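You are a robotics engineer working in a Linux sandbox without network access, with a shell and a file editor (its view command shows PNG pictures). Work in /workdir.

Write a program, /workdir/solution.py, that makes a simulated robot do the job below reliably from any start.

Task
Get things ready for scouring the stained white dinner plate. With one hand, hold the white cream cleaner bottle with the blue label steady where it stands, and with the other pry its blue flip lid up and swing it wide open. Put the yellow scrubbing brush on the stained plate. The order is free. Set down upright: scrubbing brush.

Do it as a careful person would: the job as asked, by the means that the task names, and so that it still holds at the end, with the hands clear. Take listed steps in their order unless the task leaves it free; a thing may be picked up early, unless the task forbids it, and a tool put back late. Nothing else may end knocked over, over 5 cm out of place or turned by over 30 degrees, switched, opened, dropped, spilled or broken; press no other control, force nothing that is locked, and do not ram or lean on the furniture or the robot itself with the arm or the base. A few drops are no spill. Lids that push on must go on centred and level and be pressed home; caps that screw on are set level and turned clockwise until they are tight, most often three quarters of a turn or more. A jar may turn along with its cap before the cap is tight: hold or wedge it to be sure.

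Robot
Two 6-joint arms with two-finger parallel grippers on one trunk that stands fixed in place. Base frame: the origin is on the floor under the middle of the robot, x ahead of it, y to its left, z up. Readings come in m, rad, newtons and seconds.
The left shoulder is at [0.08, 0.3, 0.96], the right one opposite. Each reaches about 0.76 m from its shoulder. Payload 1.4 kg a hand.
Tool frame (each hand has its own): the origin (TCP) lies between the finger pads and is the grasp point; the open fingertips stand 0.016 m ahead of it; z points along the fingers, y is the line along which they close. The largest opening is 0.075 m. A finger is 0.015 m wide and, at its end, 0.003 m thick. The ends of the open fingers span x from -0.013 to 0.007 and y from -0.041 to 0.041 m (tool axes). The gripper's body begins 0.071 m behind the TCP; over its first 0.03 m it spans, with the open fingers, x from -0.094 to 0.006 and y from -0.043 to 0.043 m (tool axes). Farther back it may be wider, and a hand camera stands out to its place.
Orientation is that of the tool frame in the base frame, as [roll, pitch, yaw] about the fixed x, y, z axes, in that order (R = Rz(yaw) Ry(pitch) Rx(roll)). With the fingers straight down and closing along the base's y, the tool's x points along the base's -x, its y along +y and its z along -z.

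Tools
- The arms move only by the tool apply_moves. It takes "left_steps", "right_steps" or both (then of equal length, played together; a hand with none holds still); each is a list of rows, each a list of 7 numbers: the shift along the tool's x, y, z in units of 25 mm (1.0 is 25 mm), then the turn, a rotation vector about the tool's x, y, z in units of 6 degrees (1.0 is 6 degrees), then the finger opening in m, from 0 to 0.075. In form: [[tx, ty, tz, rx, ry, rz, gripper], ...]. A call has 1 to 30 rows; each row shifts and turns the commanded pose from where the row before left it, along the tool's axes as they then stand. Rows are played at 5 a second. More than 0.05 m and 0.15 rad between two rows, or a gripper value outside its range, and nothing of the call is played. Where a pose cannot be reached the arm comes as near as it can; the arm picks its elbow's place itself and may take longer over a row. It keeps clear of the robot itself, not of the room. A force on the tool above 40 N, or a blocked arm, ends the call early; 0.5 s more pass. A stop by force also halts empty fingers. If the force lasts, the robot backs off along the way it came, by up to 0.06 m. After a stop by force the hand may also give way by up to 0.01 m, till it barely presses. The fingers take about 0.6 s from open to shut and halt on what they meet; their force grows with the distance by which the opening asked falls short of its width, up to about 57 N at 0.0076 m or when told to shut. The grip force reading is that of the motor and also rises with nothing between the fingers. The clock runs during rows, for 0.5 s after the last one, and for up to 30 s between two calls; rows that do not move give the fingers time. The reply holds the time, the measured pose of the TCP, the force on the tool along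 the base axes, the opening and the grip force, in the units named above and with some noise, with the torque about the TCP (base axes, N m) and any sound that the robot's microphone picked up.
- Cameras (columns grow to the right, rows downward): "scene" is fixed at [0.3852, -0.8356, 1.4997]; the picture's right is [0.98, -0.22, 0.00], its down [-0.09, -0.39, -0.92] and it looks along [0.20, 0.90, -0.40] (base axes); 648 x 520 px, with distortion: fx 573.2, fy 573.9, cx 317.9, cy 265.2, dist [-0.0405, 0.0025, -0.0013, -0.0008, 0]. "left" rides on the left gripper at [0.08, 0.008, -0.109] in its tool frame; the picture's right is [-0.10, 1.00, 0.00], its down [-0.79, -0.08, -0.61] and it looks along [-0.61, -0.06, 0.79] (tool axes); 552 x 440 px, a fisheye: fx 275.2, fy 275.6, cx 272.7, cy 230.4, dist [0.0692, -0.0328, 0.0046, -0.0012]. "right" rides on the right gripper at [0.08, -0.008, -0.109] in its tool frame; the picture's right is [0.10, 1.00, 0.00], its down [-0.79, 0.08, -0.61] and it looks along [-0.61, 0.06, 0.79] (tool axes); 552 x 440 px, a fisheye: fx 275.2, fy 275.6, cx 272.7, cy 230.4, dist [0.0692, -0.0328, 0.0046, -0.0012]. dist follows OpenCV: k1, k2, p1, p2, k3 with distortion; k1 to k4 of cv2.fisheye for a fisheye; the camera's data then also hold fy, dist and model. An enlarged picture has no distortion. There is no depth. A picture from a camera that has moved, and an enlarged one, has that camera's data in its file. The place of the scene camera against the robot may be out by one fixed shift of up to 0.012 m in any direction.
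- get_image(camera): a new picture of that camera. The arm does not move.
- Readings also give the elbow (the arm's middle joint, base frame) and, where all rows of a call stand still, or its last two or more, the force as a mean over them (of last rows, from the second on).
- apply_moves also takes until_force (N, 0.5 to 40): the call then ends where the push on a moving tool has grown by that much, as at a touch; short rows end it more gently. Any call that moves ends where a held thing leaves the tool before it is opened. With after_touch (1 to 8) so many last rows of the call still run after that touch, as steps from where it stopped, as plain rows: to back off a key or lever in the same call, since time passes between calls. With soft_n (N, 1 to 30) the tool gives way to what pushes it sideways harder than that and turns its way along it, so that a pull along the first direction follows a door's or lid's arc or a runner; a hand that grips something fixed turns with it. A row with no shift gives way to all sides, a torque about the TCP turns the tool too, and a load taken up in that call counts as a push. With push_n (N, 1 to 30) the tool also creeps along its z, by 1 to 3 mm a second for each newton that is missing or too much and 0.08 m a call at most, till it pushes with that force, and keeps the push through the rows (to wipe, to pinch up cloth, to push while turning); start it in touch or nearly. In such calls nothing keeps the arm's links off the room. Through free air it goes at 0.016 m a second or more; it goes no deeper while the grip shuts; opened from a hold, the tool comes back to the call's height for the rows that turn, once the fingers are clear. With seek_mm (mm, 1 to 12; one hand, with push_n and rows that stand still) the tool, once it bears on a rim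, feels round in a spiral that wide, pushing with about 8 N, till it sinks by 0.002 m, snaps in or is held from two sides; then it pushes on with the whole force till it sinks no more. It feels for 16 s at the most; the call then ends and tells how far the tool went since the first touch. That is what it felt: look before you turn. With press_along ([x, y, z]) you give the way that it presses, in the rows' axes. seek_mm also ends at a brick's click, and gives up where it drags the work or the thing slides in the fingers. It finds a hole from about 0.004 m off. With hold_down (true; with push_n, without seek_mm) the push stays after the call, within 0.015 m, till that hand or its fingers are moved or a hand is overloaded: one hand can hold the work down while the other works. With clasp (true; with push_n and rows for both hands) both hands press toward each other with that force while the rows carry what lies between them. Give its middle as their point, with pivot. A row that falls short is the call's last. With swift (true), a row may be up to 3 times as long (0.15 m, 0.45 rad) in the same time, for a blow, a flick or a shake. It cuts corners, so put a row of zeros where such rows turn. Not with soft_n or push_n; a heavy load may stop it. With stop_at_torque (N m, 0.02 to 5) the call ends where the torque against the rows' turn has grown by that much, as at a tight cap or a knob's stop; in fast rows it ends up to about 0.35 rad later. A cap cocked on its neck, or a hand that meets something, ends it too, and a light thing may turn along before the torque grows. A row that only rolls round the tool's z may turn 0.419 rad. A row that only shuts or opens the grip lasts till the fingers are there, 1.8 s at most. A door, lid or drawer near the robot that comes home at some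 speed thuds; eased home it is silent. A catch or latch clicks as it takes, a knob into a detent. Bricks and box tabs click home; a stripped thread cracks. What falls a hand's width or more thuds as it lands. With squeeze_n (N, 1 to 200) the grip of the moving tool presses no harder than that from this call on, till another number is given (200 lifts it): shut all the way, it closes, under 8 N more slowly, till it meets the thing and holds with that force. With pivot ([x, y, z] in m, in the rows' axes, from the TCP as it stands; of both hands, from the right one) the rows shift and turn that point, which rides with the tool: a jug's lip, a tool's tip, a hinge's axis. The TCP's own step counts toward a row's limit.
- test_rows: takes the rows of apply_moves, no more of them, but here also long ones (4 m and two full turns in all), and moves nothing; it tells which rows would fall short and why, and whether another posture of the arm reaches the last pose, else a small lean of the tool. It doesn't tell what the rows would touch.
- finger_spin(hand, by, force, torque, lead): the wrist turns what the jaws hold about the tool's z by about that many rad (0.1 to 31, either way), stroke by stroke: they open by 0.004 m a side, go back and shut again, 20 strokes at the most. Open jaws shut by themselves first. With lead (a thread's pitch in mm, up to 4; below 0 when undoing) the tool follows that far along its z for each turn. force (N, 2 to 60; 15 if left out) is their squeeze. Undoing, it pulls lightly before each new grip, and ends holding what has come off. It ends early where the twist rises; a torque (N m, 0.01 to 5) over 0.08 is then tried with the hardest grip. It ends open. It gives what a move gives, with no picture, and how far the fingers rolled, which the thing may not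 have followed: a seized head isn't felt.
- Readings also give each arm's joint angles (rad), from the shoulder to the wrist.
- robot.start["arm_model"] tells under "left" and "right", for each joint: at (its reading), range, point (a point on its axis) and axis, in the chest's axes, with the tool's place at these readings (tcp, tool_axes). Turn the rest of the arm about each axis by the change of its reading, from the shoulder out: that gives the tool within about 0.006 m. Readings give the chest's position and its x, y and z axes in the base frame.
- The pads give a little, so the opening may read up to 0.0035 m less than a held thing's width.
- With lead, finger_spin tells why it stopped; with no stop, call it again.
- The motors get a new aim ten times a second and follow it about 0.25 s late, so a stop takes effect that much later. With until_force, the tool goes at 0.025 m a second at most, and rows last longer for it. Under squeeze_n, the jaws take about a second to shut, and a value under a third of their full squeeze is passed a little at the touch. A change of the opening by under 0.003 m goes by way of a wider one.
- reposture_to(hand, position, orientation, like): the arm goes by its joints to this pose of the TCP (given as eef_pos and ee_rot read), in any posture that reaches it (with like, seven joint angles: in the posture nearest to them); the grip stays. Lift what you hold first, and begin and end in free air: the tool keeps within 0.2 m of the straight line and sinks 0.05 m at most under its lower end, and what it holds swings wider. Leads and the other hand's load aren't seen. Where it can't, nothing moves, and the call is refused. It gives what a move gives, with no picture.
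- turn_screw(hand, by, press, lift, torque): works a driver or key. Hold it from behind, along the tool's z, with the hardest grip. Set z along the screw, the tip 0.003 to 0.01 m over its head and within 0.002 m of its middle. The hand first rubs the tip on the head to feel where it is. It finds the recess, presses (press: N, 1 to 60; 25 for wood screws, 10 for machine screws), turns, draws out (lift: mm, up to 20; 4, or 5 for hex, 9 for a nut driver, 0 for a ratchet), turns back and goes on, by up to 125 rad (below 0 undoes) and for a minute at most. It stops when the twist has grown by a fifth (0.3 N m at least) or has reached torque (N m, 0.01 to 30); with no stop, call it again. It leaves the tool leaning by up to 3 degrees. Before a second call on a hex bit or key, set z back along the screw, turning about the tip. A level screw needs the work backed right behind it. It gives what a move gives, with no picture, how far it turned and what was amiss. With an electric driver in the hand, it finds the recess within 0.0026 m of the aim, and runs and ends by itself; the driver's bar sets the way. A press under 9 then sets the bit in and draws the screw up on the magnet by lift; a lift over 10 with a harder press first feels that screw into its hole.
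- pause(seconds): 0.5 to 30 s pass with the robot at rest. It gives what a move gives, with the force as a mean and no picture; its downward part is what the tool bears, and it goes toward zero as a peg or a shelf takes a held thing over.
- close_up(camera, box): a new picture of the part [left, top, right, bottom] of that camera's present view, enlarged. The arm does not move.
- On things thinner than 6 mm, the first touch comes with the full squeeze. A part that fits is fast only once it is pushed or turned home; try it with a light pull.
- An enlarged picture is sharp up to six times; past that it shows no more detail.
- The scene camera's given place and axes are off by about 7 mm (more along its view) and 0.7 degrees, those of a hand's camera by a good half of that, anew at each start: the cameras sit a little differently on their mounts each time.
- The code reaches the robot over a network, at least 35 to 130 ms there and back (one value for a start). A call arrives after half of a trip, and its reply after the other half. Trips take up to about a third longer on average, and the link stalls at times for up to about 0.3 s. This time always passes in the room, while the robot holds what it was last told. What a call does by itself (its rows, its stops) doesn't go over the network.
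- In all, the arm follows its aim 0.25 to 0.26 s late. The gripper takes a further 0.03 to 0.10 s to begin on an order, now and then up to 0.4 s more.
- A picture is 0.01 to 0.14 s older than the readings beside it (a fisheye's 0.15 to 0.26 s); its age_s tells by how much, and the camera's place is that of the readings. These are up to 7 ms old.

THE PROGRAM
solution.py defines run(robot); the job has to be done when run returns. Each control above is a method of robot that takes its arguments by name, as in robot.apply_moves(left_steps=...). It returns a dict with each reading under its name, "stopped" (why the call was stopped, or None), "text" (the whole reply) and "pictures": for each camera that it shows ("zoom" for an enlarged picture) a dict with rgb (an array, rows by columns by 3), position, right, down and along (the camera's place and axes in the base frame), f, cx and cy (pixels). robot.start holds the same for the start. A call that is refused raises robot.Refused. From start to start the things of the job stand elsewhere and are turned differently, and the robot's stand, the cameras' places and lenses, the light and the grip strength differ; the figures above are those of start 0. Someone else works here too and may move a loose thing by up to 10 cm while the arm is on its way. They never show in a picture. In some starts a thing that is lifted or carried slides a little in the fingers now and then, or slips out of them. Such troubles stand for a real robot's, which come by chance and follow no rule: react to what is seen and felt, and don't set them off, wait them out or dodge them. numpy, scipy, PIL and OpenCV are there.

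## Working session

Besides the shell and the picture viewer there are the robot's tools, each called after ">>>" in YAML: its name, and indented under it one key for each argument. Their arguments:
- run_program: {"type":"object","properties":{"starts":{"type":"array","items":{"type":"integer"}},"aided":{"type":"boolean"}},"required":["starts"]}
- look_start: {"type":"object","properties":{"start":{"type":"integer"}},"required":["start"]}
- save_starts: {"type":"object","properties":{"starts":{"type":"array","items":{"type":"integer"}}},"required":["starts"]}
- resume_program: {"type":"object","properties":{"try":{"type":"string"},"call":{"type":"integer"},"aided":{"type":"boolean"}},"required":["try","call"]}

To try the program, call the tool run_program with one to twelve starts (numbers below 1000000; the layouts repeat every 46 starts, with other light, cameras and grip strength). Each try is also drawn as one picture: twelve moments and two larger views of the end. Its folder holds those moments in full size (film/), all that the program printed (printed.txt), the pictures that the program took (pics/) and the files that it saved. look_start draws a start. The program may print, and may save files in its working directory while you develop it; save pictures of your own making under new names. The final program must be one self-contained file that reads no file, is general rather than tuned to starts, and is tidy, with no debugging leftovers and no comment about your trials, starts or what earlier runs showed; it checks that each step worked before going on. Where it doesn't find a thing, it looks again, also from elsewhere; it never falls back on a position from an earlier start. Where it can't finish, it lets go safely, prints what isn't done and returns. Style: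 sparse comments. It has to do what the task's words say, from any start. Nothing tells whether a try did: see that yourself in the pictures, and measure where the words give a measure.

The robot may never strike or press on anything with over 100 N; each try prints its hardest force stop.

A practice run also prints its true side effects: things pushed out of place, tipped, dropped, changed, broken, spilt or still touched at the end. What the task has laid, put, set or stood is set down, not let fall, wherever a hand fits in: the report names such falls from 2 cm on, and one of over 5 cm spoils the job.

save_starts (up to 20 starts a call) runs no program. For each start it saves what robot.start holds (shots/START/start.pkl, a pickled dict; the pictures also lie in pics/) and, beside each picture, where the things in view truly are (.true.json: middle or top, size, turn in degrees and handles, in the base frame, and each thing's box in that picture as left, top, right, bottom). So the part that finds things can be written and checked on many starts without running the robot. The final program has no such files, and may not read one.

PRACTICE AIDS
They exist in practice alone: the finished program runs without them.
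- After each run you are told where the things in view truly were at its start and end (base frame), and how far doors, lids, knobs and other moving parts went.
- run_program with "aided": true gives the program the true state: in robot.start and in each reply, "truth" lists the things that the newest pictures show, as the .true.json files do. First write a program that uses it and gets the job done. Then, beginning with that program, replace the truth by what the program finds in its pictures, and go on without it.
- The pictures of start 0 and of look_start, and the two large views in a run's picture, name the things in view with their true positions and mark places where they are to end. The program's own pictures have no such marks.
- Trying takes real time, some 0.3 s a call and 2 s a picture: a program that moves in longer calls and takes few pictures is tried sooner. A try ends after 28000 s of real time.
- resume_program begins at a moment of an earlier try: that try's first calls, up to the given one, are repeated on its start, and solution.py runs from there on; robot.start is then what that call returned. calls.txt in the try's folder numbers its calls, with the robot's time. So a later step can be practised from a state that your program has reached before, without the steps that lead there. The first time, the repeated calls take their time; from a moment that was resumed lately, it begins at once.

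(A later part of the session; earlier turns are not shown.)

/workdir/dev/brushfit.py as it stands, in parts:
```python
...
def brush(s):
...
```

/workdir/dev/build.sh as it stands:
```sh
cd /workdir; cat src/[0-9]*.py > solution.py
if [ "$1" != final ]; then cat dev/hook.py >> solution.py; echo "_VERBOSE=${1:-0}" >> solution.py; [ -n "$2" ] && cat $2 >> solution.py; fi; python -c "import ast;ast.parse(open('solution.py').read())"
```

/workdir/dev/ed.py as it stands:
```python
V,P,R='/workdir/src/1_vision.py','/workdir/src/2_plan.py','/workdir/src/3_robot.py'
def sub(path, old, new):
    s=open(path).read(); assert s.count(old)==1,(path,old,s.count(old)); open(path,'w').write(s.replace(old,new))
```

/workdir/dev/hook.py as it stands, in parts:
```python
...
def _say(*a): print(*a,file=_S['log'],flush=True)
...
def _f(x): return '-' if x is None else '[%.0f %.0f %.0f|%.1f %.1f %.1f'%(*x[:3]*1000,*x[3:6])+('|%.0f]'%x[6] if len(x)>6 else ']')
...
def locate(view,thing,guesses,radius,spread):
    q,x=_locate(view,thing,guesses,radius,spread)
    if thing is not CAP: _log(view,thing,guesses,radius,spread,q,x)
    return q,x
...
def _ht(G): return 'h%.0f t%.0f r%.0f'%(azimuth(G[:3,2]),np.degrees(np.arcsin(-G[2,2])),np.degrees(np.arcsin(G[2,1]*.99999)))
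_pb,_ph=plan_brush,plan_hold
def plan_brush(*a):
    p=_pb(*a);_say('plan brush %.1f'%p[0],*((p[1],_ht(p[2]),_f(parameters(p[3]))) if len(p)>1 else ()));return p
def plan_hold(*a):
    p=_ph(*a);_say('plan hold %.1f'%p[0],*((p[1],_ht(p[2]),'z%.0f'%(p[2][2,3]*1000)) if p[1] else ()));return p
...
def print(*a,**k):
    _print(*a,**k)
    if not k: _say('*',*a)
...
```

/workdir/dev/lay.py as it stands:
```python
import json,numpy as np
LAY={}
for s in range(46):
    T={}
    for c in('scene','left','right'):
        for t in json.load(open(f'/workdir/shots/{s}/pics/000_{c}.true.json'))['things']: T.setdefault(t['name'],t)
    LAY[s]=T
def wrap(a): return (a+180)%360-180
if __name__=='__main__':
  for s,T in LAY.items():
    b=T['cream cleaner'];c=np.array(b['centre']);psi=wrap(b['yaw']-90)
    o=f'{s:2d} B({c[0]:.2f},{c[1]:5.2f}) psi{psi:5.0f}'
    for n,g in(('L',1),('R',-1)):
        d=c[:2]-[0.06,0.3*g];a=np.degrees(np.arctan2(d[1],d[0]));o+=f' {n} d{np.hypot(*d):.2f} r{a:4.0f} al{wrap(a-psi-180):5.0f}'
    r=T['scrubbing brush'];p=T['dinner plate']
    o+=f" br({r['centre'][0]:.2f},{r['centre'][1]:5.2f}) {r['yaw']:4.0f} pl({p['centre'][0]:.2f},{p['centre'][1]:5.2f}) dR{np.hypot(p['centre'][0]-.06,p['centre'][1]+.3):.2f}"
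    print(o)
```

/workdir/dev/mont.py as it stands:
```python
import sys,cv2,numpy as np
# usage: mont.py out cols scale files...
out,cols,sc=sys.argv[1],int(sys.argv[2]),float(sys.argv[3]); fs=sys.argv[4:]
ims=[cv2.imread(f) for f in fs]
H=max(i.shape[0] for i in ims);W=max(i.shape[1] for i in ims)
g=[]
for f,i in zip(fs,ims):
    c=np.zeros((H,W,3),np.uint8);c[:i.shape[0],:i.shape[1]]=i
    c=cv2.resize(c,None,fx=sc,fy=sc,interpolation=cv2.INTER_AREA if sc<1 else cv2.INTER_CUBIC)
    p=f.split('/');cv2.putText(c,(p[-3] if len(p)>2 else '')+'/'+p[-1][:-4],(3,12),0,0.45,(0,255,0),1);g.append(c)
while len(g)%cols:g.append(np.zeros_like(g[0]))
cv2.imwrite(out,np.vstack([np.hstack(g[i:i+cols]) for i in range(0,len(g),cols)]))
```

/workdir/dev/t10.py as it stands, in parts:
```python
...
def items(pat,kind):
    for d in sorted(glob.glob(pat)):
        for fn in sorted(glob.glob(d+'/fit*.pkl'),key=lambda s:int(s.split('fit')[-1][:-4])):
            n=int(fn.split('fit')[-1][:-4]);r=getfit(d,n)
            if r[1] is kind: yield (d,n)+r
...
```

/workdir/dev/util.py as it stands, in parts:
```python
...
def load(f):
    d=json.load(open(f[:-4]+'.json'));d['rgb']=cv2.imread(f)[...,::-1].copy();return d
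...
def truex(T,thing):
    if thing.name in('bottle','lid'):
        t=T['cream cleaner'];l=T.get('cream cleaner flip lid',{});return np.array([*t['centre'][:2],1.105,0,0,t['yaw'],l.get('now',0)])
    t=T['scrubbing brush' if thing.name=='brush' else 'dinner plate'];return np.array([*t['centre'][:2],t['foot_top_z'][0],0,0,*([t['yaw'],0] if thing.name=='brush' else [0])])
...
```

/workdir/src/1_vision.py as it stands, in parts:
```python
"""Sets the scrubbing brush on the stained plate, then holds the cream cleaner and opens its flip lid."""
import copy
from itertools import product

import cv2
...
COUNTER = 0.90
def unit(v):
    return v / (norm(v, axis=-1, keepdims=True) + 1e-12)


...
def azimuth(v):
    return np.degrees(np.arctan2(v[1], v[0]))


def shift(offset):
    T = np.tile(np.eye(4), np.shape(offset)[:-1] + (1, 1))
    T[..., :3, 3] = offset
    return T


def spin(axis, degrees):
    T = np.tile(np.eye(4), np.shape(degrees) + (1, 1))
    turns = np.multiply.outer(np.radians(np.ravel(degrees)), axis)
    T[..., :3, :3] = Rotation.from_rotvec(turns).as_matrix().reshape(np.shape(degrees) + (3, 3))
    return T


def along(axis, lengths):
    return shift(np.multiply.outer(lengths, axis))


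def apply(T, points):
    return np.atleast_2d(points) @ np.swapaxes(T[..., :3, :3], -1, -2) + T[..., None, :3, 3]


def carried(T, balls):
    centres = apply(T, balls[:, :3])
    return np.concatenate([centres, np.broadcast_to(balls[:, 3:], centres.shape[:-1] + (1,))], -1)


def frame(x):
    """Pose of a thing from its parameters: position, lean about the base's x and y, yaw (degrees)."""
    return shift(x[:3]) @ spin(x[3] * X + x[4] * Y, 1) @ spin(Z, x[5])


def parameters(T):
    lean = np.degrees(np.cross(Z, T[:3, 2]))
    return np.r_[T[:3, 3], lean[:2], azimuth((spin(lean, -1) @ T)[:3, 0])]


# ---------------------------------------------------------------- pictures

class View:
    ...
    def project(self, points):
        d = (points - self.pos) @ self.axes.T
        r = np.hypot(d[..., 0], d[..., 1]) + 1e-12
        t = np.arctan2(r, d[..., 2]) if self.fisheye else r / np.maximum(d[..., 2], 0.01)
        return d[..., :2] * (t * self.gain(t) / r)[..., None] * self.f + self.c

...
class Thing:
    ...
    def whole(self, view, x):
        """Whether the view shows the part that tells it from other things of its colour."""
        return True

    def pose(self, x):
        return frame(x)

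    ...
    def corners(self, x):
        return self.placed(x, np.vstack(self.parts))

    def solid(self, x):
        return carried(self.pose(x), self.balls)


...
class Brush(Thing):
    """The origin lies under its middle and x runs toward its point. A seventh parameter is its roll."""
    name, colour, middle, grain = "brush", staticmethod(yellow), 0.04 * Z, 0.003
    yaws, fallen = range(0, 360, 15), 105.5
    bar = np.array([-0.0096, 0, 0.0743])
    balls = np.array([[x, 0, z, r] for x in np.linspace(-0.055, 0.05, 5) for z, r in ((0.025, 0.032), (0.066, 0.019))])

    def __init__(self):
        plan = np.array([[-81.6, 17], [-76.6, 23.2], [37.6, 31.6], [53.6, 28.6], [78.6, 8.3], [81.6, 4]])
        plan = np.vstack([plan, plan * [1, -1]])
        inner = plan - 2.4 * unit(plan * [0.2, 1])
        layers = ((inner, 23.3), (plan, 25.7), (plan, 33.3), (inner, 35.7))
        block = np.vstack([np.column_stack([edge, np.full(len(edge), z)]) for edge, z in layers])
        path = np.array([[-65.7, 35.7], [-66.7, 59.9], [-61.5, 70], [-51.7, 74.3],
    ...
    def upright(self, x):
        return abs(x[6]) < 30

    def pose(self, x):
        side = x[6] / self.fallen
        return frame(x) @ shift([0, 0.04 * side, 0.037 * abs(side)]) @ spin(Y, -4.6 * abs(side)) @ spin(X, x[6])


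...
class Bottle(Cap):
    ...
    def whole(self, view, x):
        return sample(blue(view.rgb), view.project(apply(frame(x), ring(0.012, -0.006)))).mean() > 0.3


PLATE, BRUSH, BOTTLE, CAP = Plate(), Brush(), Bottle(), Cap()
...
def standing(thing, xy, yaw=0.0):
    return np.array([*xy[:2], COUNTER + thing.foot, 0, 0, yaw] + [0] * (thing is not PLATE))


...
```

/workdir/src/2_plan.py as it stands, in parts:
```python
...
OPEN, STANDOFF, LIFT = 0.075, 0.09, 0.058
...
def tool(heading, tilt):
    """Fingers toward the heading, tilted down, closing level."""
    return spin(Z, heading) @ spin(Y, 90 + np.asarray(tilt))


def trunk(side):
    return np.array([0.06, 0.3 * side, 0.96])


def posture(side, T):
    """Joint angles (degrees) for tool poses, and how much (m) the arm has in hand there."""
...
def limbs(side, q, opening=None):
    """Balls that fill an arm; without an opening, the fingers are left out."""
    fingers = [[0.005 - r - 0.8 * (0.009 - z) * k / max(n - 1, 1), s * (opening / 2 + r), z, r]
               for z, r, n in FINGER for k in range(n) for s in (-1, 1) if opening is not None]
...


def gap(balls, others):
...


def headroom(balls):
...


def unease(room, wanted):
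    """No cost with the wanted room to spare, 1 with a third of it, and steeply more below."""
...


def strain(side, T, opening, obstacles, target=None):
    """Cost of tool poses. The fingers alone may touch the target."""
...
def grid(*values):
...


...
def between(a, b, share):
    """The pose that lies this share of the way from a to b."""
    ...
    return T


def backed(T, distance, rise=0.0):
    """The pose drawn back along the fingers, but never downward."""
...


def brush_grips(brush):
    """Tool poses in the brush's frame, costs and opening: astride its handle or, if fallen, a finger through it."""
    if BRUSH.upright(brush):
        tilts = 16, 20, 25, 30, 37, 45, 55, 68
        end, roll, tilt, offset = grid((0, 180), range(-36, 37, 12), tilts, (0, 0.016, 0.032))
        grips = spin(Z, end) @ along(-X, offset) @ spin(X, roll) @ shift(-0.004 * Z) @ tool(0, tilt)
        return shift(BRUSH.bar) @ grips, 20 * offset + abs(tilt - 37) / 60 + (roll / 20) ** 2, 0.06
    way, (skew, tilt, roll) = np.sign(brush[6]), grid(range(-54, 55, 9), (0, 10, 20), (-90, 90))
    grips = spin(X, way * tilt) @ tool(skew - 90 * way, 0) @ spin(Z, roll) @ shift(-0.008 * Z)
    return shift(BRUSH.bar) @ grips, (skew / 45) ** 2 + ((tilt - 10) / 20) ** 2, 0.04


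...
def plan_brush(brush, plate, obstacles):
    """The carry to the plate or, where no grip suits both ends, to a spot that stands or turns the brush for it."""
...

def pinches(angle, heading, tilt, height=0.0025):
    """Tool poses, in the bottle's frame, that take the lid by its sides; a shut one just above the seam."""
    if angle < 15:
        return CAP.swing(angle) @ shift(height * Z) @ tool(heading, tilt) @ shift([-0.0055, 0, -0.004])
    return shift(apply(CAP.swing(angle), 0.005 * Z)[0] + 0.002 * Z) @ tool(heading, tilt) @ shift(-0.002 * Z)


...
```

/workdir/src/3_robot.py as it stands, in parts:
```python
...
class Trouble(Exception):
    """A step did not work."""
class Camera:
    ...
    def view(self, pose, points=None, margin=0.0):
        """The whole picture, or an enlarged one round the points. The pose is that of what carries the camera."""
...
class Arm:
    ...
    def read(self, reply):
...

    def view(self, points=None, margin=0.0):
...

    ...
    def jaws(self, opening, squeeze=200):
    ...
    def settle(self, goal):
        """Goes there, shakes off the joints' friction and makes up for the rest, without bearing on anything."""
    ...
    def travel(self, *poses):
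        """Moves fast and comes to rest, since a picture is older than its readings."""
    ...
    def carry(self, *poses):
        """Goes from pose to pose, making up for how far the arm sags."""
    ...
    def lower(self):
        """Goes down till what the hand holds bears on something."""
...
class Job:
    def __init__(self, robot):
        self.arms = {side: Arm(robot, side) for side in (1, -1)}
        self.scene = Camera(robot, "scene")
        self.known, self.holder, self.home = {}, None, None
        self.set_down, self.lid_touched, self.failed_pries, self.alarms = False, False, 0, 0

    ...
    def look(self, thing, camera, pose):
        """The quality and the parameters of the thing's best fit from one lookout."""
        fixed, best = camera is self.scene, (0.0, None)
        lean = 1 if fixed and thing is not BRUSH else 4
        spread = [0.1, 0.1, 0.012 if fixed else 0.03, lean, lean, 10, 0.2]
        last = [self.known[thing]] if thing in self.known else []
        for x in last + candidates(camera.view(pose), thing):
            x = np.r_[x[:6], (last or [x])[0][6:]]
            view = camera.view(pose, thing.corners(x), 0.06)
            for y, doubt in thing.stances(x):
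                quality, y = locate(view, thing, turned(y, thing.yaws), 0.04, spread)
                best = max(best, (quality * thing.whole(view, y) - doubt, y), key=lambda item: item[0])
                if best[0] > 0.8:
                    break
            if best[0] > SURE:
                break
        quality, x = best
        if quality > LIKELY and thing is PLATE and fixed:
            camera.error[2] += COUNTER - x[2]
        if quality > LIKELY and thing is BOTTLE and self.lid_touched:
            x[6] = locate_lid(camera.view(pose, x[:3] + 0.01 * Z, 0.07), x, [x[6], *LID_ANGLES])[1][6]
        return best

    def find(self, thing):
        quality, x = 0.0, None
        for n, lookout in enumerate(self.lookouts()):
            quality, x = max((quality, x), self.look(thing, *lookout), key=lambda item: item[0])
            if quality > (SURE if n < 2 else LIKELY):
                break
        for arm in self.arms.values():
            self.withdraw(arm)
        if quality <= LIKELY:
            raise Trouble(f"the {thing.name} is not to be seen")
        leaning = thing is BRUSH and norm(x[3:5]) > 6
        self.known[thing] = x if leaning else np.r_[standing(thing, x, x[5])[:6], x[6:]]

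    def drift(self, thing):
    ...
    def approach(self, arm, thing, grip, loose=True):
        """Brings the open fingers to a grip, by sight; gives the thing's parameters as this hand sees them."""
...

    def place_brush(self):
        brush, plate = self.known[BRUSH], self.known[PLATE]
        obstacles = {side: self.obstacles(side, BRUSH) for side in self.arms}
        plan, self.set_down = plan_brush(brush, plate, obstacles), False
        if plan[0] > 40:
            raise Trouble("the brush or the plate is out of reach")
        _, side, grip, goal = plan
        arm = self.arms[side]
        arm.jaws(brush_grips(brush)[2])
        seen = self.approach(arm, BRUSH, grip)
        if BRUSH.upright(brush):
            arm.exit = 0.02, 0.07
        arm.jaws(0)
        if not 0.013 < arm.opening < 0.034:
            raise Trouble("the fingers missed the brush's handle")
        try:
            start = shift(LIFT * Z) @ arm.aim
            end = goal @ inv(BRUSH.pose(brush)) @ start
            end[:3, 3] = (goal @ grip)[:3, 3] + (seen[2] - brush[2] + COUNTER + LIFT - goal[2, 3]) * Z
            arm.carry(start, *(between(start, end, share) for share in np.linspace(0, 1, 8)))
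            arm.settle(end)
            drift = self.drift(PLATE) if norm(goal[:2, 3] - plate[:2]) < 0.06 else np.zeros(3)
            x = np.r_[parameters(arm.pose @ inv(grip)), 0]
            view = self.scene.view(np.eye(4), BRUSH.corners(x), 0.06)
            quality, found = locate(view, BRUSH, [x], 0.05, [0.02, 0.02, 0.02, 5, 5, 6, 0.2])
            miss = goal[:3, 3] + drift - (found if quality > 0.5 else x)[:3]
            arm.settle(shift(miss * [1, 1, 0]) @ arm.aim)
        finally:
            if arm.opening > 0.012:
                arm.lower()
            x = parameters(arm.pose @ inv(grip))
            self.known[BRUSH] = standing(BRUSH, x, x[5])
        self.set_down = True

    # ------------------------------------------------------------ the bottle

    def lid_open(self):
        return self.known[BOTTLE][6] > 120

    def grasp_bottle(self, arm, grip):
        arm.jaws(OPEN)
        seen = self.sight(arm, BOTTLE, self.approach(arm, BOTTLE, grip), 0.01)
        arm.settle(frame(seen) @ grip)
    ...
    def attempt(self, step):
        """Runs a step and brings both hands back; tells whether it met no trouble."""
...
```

View /workdir/runs/045_start197/film.png

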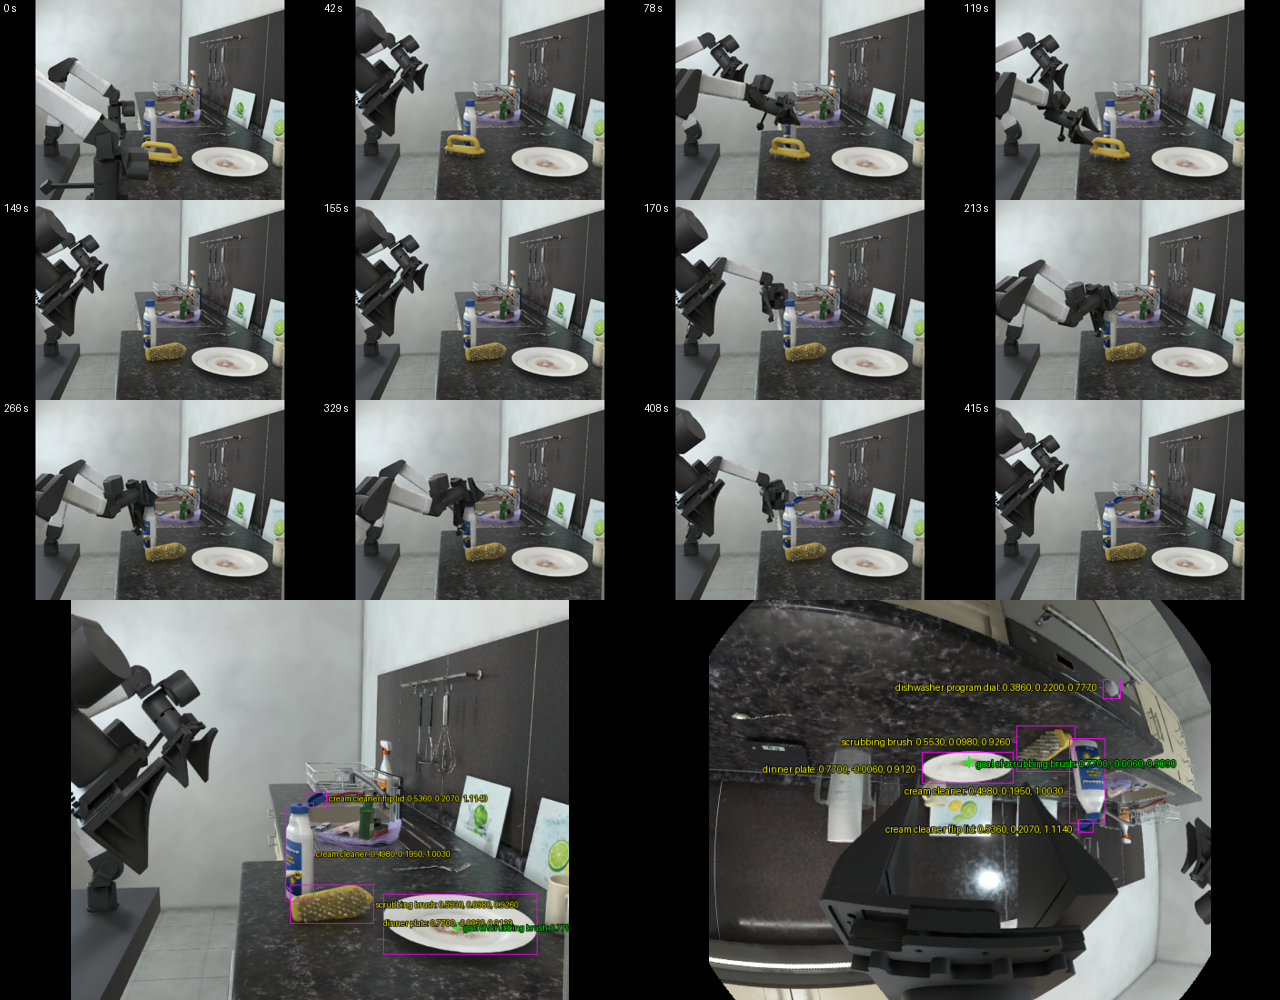

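```bash
cd /workdir && cat > dev/finger_hook.py <<'EOF'

def run(robot):
    job=Job(robot);arm=job.arms[-1];job.attempt(arm.prepare)
    for k,(T,w) in enumerate(((shift([0.42,-0.4,1.25])@tool(-12,0),0.0),(shift([0.42,-0.4,1.25])@tool(-12,0)@spin(Z,-90),0.06))):
        arm.jaws(w);arm.travel(T);arm.settle(T)
        v=job.scene.view(np.eye(4),apply(arm.pose,[[-0.03,0,-0.05]]),0.11);im=np.clip(v.rgb**0.6*12,0,255).astype(np.uint8)[...,::-1].copy()
        for a in np.arange(-0.12,0.021,0.02):
            for b in np.arange(-0.1,0.061,0.02):
                u=v.project(apply(arm.pose,[[b,0,a] if k==0 else [0,b,a]]))[0];cv2.circle(im,(int(u[0]),int(u[1])),2,(0,0,255) if abs(a)+abs(b)>1e-6 else (0,255,0),-1)
        cv2.imwrite(f'finger{k}.png',im)
    arm.jaws(OPEN);arm.travel(arm.rest)
EOF
bash dev/build.sh 0 dev/finger_hook.py
```

```text
(no output)
```

>>> run_program:
  starts: [0]
  aided: true

```text
start 0: the program ran to its end; ended at 30 s after 18 calls; force stops 0; side effects: none; picture: runs/046_start0/film.png
truly, at the start (base frame, m): cream cleaner middle [0.458, 0.198, 1.003], turned -83.0 degrees; cream cleaner flip lid middle [0.458, 0.198, 1.11], turned to -0.0 degrees (shut 0.0, open 150.0); scrubbing brush middle [0.485, -0.124, 0.942], turned 72.0 degrees; dinner plate middle [0.725, -0.1, 0.912], turned 107.0 degrees; dishwasher power button middle [0.395, 0.28, 0.771], slid to -0.0 (shut 0.0, open 0.002); dishwasher program dial middle [0.386, 0.22, 0.777], turned to 0.0 degrees (shut 0.0, open 240.0); dishwasher start button middle [0.395, -0.06, 0.771], slid to -0.0 (shut 0.0, open 0.002); middle cupboard drawer middle [0.606, -0.386, 0.771], slid to 0.0 (shut 0.0, open 0.473); teaspoon middle [0.65, -0.55, 0.907],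 turned -90.0 degrees
truly, at the end (base frame, m): cream cleaner middle [0.458, 0.198, 1.003], turned -83.0 degrees; cream cleaner flip lid middle [0.458, 0.198, 1.11], turned to -0.0 degrees (shut 0.0, open 150.0); scrubbing brush middle [0.485, -0.124, 0.942], turned 72.0 degrees; dinner plate middle [0.725, -0.1, 0.912], turned 107.0 degrees; dishwasher power button middle [0.395, 0.28, 0.771], slid to -0.0 (shut 0.0, open 0.002); dishwasher program dial middle [0.386, 0.22, 0.777], turned to 0.0 degrees (shut 0.0, open 240.0); dishwasher start button middle [0.395, -0.06, 0.771], slid to -0.0 (shut 0.0, open 0.002)
truly, parts that move: cream cleaner flip lid turns from 0 (shut) to 150 (open) degrees: -0 at the start, -0 to -0 on the way, -0 at the end; dishwasher power button slides from 0 (shut) to 2 (open) mm: -0 at the start, -0 to -0 on the way, -0 at the end; dishwasher program dial turns from 0 (shut) to 240 (open) degrees: 0 at the start, 0 to 0 on the way, 0 at the end; dishwasher start button slides from 0 (shut) to 2 (open) mm: -0 at the start, -0 to -0 on the way, -0 at the end; middle cupboard drawer slides from 0 (shut) to 473 (open) mm: 0 at the start, 0 to 0 on the way, 0 at the end
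```

```bash
cd /workdir && bash dev/build.sh 0 && python dev/mont.py dev/m.png 2 1.1 runs/046_start0/finger0.png runs/046_start0/finger1.png
```

```text
(no output)
```

View /workdir/dev/m.png

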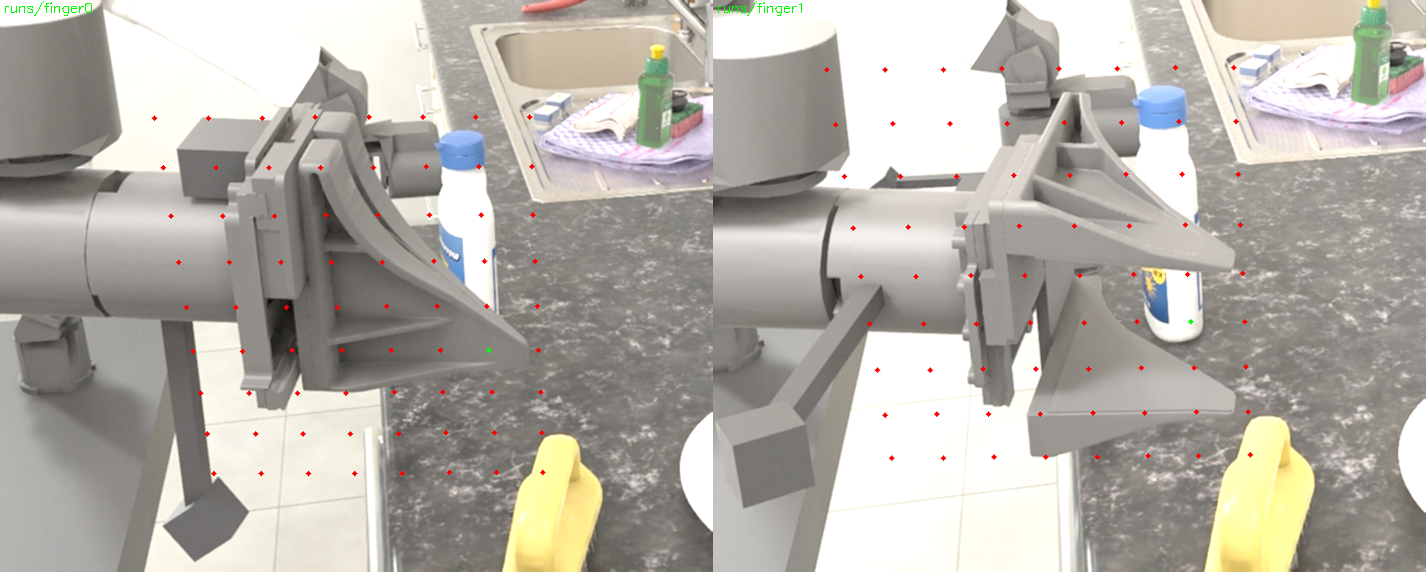

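```bash
cd /workdir && cat dev/util.py | head -30; cat > dev/t32.py <<'EOF'
from util import *
from lay import LAY
import pickle,os
rng=np.random.default_rng(1)
def obst(b,p): return {g:np.vstack([BOTTLE.solid(b),PLATE.solid(p),limbs(-g,posture(-g,shift([.27,-.3*g,1.15])@tool(25*g,48))[0],OPEN)]) for g in(1,-1)}
if not os.path.exists('/workdir/dev/fallen.pkl'):
    out=[]
    for s,T in LAY.items():
        b,r,p=(truex(T,k) for k in(BOTTLE,BRUSH,PLATE))
        P=plan_brush(r,p,obst(b,p))
        for n in range(5):
            for _ in range(200):
                u=0 if n<2 else rng.uniform(0,0.8);F=between(frame(r),P[3],u);x=np.r_[parameters(F),rng.choice([-1,1])*BRUSH.fallen]
                x[5]+=rng.normal()*18;x[2:5]=COUNTER,0,0;x[:2]+=rng.normal(size=2)*0.02+BRUSH.pose(x)[:2,2]*0.05
                d=norm(x[:2]-p[:2])
                if gap(BRUSH.solid(x),BOTTLE.solid(b))>0.0 and x[0]>r[0]-0.05: break
            if d<0.17: x[2]+=0.012
            out.append((s,b,p,x,d))
    pickle.dump(out,open('/workdir/dev/fallen.pkl','wb'))
F=pickle.load(open('/workdir/dev/fallen.pkl','rb'))
def pick(x,G,w,o):
    T=BRUSH.pose(x)@G
    return min((strain(g,T,w,o[g],BRUSH.solid(x))+0.5*strain(g,backed(T,STANDOFF,0.02),w,o[g])).min() for g in(1,-1))
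def hook(way,tilts,sk=54,at=BRUSH.bar,offs=(0,)):
    skew,tilt,roll,off=grid(range(-sk,sk+1,9),tilts,(-90,90),offs)
    return shift(at)@along(X,off)@spin(X,way*tilt)@tool(skew-90*way,0)@spin(Z,roll)@shift(-0.008*Z)
if __name__=='__main__':
    R=[]
    for s,b,p,x,d in F:
        o=obst(b,p);w=np.sign(x[6]);blk=np.array([-0.005,0.012*w,0.018])
        R.append([pick(x,hook(w,(0,10,20)),0.04,o),pick(x,hook(w,(-20,-10,0,10,20,30),63),0.04,o),pick(x,hook(w,(-15,0,15),54,blk),0.06,o),
          pick(x,hook(w,(-30,-15,0,15,30),63,blk,(-0.02,0,0.02)),0.06,o),d])
    R=np.array(R);np.set_printoptions(precision=2,suppress=True)
    for name,m in(('off plate',R[:,-1]>0.17),('on plate',R[:,-1]<=0.17)):
        print(name,m.sum(),'<8',(R[m,:-1]<8).mean(0),'<30',(R[m,:-1]<30).mean(0),'any',(R[m,:-1].min(1)<30).mean())
    for (s,b,p,x,d),r in zip(F,R):
        if r[:-1].min()>30: print(s,x[:2].round(2),'handle %.0f'%azimuth(BRUSH.pose(x)[:3,2]),'bottle',(b-x)[:2].round(2),'d%.2f'%d,r[:-1].round())
EOF
cd dev && time python t32.py
```

```text
import sys,json,glob,cv2,numpy as np,pickle
sys.path.insert(0,'/workdir/dev')
def load(f):
    d=json.load(open(f[:-4]+'.json'));d['rgb']=cv2.imread(f)[...,::-1].copy();return d
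src=''.join(open(f).read() for f in sorted(glob.glob('/workdir/src/[0-9]*.py')))
exec(compile(src,'main','exec'),globals())
def overlay(v,thing,x,col=(255,0,0),im=None):
    im=v.rgb.astype(np.uint8).copy() if im is None else im;S=Silhouette(v,thing,x);i,j,sh,n=S.outline(thing.grain);P=thing.placed(x,S.vertices)
    for u in v.project(P[i]*(1-sh)+P[j]*sh): cv2.circle(im,(int(u[0]*16),int(u[1]*16)),16,col,-1,cv2.LINE_AA,4)
    return im
def sheet(ims,cols,size=None,names=None,out='/workdir/dev/m.png'):
    size=size or ims[0].shape[1::-1];g=[cv2.resize(i,size,interpolation=cv2.INTER_AREA) for i in ims]
    for k,n in enumerate(names or []): cv2.putText(g[k],str(n),(3,13),0,0.45,(0,255,0),1)
    while len(g)%cols: g.append(0*g[0])
    cv2.imwrite(out,np.vstack([np.hstack(g[i:i+cols]) for i in range(0,len(g),cols)])[...,::-1])
def truex(T,thing):
    if thing.name in('bottle','lid'):
        t=T['cream cleaner'];l=T.get('cream cleaner flip lid',{});return np.array([*t['centre'][:2],1.105,0,0,t['yaw'],l.get('now',0)])
    t=T['scrubbing brush' if thing.name=='brush' else 'dinner plate'];return np.array([*t['centre'][:2],t['foot_top_z'][0],0,0,*([t['yaw'],0] if thing.name=='brush' else [0])])
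def diff(x,t):
    return '(%4.0f %4.0f %4.0f | %4.1f %4.1f %5.1f'%(*(x-t)[:3]*1000,*(x-t)[3:5],wrap(x[5]-t[5]))+(' lid %.0f/%.0f)'%(x[6],t[6]) if len(x)>6 else ')')
off plate 157 <8 [0.66 0.78 0.91 0.98] <30 [0.68 0.83 0.92 0.99] any 0.9872611464968153
on plate 73 <8 [0.32 0.49 0.68 0.9 ] <30 [0.59 0.68 0.78 0.9 ] any 0.9041095890410958
10 [ 0.67 -0.18] handle -6 bottle [-0.06  0.31] d0.15 [680. 455. 346.  81.]
10 [ 0.71 -0.19] handle -14 bottle [-0.11  0.32] d0.11 [688. 429. 346.  86.]
16 [ 0.61 -0.14] handle 5 bottle [-0.14  0.21] d0.16 [416. 275. 274.  92.]
34 [ 0.7 -0.2] handle -10 bottle [-0.11  0.24] d0.08 [821. 596. 488. 329.]
37 [ 0.64 -0.31] handle -10 bottle [-0.15  0.24] d0.15 [713. 485. 396.  99.]
37 [ 0.63 -0.29] handle -7 bottle [-0.13  0.22] d0.16 [667. 443. 358.  80.]
37 [ 0.62 -0.34] handle -15 bottle [-0.13  0.27] d0.18 [599. 384. 291.  71.]
41 [ 0.65 -0.19] handle 18 bottle [-0.04  0.31] d0.17 [544. 382. 388. 290.]
44 [ 0.61 -0.18] handle 4 bottle [-0.1   0.32] d0.24 [454. 315. 298.  36.]
real	2m50.791s
user	2m49.679s
sys	0m0.563s
```

```bash
cd /workdir && cp -r src src_v3 && python - <<'EOF'
import sys,re; sys.path.insert(0,'dev')
from ed import *
s=open(P).read()
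a=s.index('def brush_grips'); b=s.index('def pinches')
new='''Grips = namedtuple("Grips", "poses costs opening")  # tool poses in the brush's frame
Carry = namedtuple("Carry", "cost side grip opening spot", defaults=[None] * 4)


def astride():
    """Over the handle of a standing brush."""
    tilts = 16, 20, 25, 30, 37, 45, 55, 68
    end, roll, tilt, offset = grid((0, 180), range(-36, 37, 12), tilts, (0, 0.016, 0.032))
    poses = shift(BRUSH.bar) @ spin(Z, end) @ along(-X, offset) @ spin(X, roll) @ shift(-0.004 * Z) @ tool(0, tilt)
    return Grips(poses, 20 * offset + abs(tilt - 37) / 60 + (roll / 20) ** 2, 0.06)


def looped(brush, point, leans, opening):
    """With one finger in the loop of a fallen brush; the finger's flare must pass the handle's legs."""
    way, (skew, lean, roll) = np.sign(brush[6]), grid(range(-63, 64, 9), leans, (-90, 90))
    poses = shift(np.multiply(point, [1, way, 1])) @ spin(X, way * lean) @ tool(skew - 90 * way, 0) @ spin(Z, roll)
    costs = (skew / 45) ** 2 + ((lean - 5) / 20) ** 2 + 100 * (way * poses[:, 1, 0] > 0.5)
    return Grips(poses @ shift(-0.008 * Z), costs, opening)


def pick_costs(side, brush, grips, obstacles):
    picks = BRUSH.pose(brush) @ grips.poses
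    cost = grips.costs + strain(side, picks, grips.opening, obstacles[side], BRUSH.solid(brush))
    return cost + 0.5 * strain(side, backed(picks, STANDOFF, 0.02), grips.opening, obstacles[side])


def plan_carry(brush, grips, spots, extra, obstacles):
    """The best hand, grip and spot to set the brush on."""
    goals, plans = np.stack([BRUSH.pose(spot) for spot in spots]), [Carry(np.inf)]
    for side in (1, -1):
        cost = pick_costs(side, brush, grips, obstacles)
        for k in np.flatnonzero(cost < min(20, cost.min() + 8)):
            grip = grips.poses[k]
            pick, drops = BRUSH.pose(brush) @ grip, goals @ grip
            way = shift(LIFT * Z) @ np.stack([between(pick, drops, share) for share in (0.15, 0.35, 0.6, 0.8, 1)])
            swept = carried(way @ inv(grip), BRUSH.balls)
            total = unease(np.minimum(gap(swept, obstacles[side]), headroom(swept)), 0.025)
            total = (total + 0.5 * strain(side, way, 0.03, obstacles[side])).max(0)
            total += cost[k] + extra + 0.5 * strain(side, drops, 0.03, obstacles[side])
            plans.append(Carry(total.min(), side, grip, grips.opening, spots[total.argmin()]))
    return min(plans, key=lambda plan: plan.cost)


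def plate_spots(plate, swings):
    """Spots on the plate, the brush's length toward the nearer arm, and their costs."""
    outward = unit(min((plate[:2] - trunk(side)[:2] for side in (1, -1)), key=norm))
    swing, end, short = grid(swings, (0, 180), np.linspace(0, 0.05, 6))
    spots = [[*(plate[:2] - distance * outward), COUNTER + 0.011, 0, 0, azimuth(outward) + turn, 0]
             for distance, turn in zip(short, swing + end)]
    return np.array(spots), (short / 0.02) ** 2 + abs(swing) / 100


def counter_spots(brush, origin, turns, roll, obstacles):
    """Spots near the brush or where it first stood, within easy reach but off the counter's edge, and their costs."""
    places = [brush[:2]] + [origin[:2]] * int(norm((origin - brush)[:2]) > 0.05)
    spots = np.array([[np.clip(0.55, x - 0.06, x + 0.02), y + aside, COUNTER, 0, 0, brush[5] + turn, roll]
                      for (x, y), aside, turn in product(places, (0, -0.07, 0.07), turns)])
    room = gap(np.stack([BRUSH.solid(spot) for spot in spots]), np.vstack(list(obstacles.values())))
    return spots, 3 + 10 * norm((spots - brush)[:, :2], axis=1) + unease(room, 0.05)


def plan_placing(brush, plate, origin, obstacles):
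    """The carry to the plate or, where no grip suits both ends, to a spot that turns the brush for it."""
    grips = astride()
    direct = plan_carry(brush, grips, *plate_spots(plate, range(-30, 31, 10)), obstacles)
    if direct.cost < 6:
        return direct
    spots, costs = counter_spots(brush, origin, (-90, -60, -30, 30, 60, 90), 0, obstacles)
    costs += [plan_carry(spot, grips, *plate_spots(plate, [0]), obstacles).cost for spot in spots]
    return min(direct, plan_carry(brush, grips, spots, costs, obstacles), key=lambda plan: plan.cost)


def plan_righting(brush, origin, obstacles):
    """Stands a fallen brush up by its handle or, where that cannot be had, first shifts it by its block."""
    handle, block = looped(brush, BRUSH.bar, (0, 10, 20), 0.04), looped(brush, BRUSH.block, (-30, -15, 0, 15), 0.066)
    direct = plan_carry(brush, handle, *counter_spots(brush, origin, range(0, 360, 20), 0, obstacles), obstacles)
    if direct.cost < 9:
        return direct
    spots, costs = counter_spots(brush, origin, range(0, 360, 30), brush[6], obstacles)
    costs += [3 + 2 * min(pick_costs(side, spot, handle, obstacles).min() for side in (1, -1)) for spot in spots]
    return min(direct, plan_carry(brush, block, spots, costs, obstacles), key=lambda plan: plan.cost)


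'''
open(P,'w').write(s[:a]+new+s[b:])
sub(V,"import copy\n","import copy\nfrom collections import namedtuple\n")
sub(V,"    bar = np.array([-0.0096, 0, 0.0743])\n","    bar, block = np.array([-0.0096, 0, 0.0743]), np.array([-0.005, 0.012, 0.018])\n")
sub(V,'''def parameters(T):
    lean = np.degrees(np.cross(Z, T[:3, 2]))
    return np.r_[T[:3, 3], lean[:2], azimuth((spin(lean, -1) @ T)[:3, 0])]


''','')
s=open(R).read()
a=s.index('    def place_brush'); b=s.index('    # ------------------------------------------------------------ the bottle')
new='''    def place_brush(self):
        """One carry of the brush: onto the plate, or a step toward that."""
        brush, self.set_down = self.known[BRUSH], False
        if self.origin is None:
            self.origin = brush
        obstacles = {side: self.obstacles(side, BRUSH) for side in self.arms}
        if BRUSH.upright(brush):
            plan = plan_placing(brush, self.known[PLATE], self.origin, obstacles)
        else:
            plan = plan_righting(brush, self.origin, obstacles)
        if plan.cost > 40:
            raise Trouble("the brush or the plate is out of reach")
        arm = self.arms[plan.side]
        arm.jaws(plan.opening)
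        seen = self.approach(arm, BRUSH, plan.grip)
        if BRUSH.upright(brush):
            arm.exit = 0.02, 0.07
        arm.jaws(0)
        if not 0.013 < arm.opening < plan.opening - 0.012:
            raise Trouble("the fingers missed the brush")
        try:
            self.carry_brush(arm, plan.grip, plan.spot, seen[2] - brush[2])
        finally:
            if arm.opening > 0.012:
                arm.lower()
            held = arm.pose @ inv(plan.grip)
            self.known[BRUSH] = standing(BRUSH, apply(held, BRUSH.middle)[0], azimuth(held[:3, 0]))
        self.set_down = True

    def carry_brush(self, arm, grip, spot, height_error):
        """Brings the held brush over the spot and corrects by what the fixed camera sees."""
        start, drop = shift(LIFT * Z) @ arm.aim, BRUSH.pose(spot) @ grip
        end = BRUSH.pose(spot) @ inv(BRUSH.pose(self.known[BRUSH])) @ start
        end[:3, 3] = drop[:3, 3] + (height_error + COUNTER + LIFT - spot[2]) * Z
        arm.carry(start, *(between(start, end, share) for share in np.linspace(0, 1, 8)))
        arm.settle(end)
        drift = self.drift(PLATE) if spot[2] > COUNTER else np.zeros(3)
        x = np.r_[spot[:3] + (arm.pose - drop)[:3, 3], spot[3:]]
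        view = self.scene.view(np.eye(4), BRUSH.corners(x), 0.06)
        quality, found = locate(view, BRUSH, [x], 0.05, [0.02, 0.02, 0.02, 5, 5, 6, 0.2])
        miss = spot[:3] + drift - (found if quality > 0.5 else x)[:3]
        arm.settle(shift(miss * [1, 1, 0]) @ arm.aim)

'''
open(R,'w').write(s[:a]+new+s[b:])
sub(R,"self.known, self.holder, self.home = {}, None, None","self.known, self.holder, self.home, self.origin = {}, None, None, None")
sub(R,'''        leaning = thing is BRUSH and norm(x[3:5]) > 6
        self.known[thing] = x if leaning else np.r_[standing(thing, x, x[5])[:6], x[6:]]
''','''        if thing is BRUSH and norm(x[3:5]) > 6:  # one end is on the plate
            self.known[thing] = np.r_[x[:2], COUNTER + 0.008, x[3:]]
        else:
            self.known[thing] = np.r_[standing(thing, x, x[5])[:6], x[6:]]
''')
sub(R,'''                best = max(best, (quality * thing.whole(view, y) - doubt, y), key=lambda item: item[0])
''','''                quality = quality * thing.whole(view, y) - doubt - 0.01 * max(norm(y[3:5]) - 10, 0)
                best = max(best, (quality, y), key=lambda item: item[0])
''')
H='/workdir/dev/hook.py'
sub(H,'''_pb,_ph=plan_brush,plan_hold
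def plan_brush(*a):
    p=_pb(*a);_say('plan brush %.1f'%p[0],*((p[1],_ht(p[2]),_f(parameters(p[3]))) if len(p)>1 else ()));return p
''','''_pb,_pr,_ph=plan_placing,plan_righting,plan_hold
def _pl(n,p): _say('plan %s %.1f'%(n,p[0]),*((p[1],_ht(p[2]),'w%.0f'%(p[3]*1000),_f(p[4])) if p[1] else ()));return p
def plan_placing(*a): return _pl('brush',_pb(*a))
def plan_righting(*a): return _pl('right',_pr(*a))
''')
EOF
bash dev/build.sh 0; cat > dev/t33.py <<'EOF'
from t32 import *
import time
def ht(G): return 'h%4.0f t%3.0f r%3.0f'%(azimuth(G[:3,2]),np.degrees(np.arcsin(-G[2,2])),np.degrees(np.arcsin(G[2,1]*.99999)))
if sys.argv[1]=='up':
    for s,T in LAY.items():
        b,r,p=(truex(T,k) for k in(BOTTLE,BRUSH,PLATE));t0=time.time();P=plan_placing(r,p,r,obst(b,p))
        if P.cost>5: print(s,'%.1f'%P.cost,P.side,ht(P.grip),'relay' if P.spot[2]<0.905 else 'sh%.0f'%(1000*norm((P.spot-p)[:2])),'%.1fs'%(time.time()-t0))
else:
    res=[];k=int(sys.argv[1])
    for s,b,p,x,d in F[k::int(sys.argv[2])]:
        r=truex(LAY[s],BRUSH);t0=time.time();P=plan_righting(x,r,obst(b,p));o='%.1f'%P.cost;ok=P.cost<40;two=P.opening==0.066
        if ok and two: P2=plan_righting(P.spot,r,obst(b,p));ok=P2.cost<40 and P2.opening==0.04;o+=' > %.1f w%s'%(P2.cost,P2.opening)
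        res.append((ok,two,time.time()-t0))
        if not ok or P.cost>20: print(s,x[:2].round(2),'handle %.0f'%azimuth(BRUSH.pose(x)[:3,2]),'bottle',(b-x)[:2].round(2),'d%.2f'%d,o,flush=True)
    print(len(res),np.mean(res,0),np.max(res,0))
EOF
cd dev; (python t33.py up > a.txt 2>&1 &) ; timeout 560 python t33.py 0 4; cat a.txt
```

```text
10 [ 0.71 -0.19] handle -14 bottle [-0.11  0.32] d0.11 inf
25 [ 0.7 -0.1] handle -20 bottle [-0.08  0.32] d0.13 20.4 > 6.5 w0.04
37 [ 0.63 -0.29] handle -7 bottle [-0.13  0.22] d0.16 inf
44 [ 0.57 -0.21] handle 0 bottle [-0.06  0.35] d0.26 31.0 > 6.9 w0.04
58 [0.96551724 0.44827586 0.28364922] [1.         1.         0.83686495]
Traceback (most recent call last):
  File "/workdir/dev/t33.py", line 7, in <module>
    if P.cost>5: print(s,'%.1f'%P.cost,P.side,ht(P.grip),'relay' if P.spot[2]<0.905 else 'sh%.0f'%(1000*norm((P.spot-p)[:2])),'%.1fs'%(time.time()-t0))
                                                                                                              ~~~~~~^~
ValueError: operands could not be broadcast together with shapes (7,) (6,) 
```

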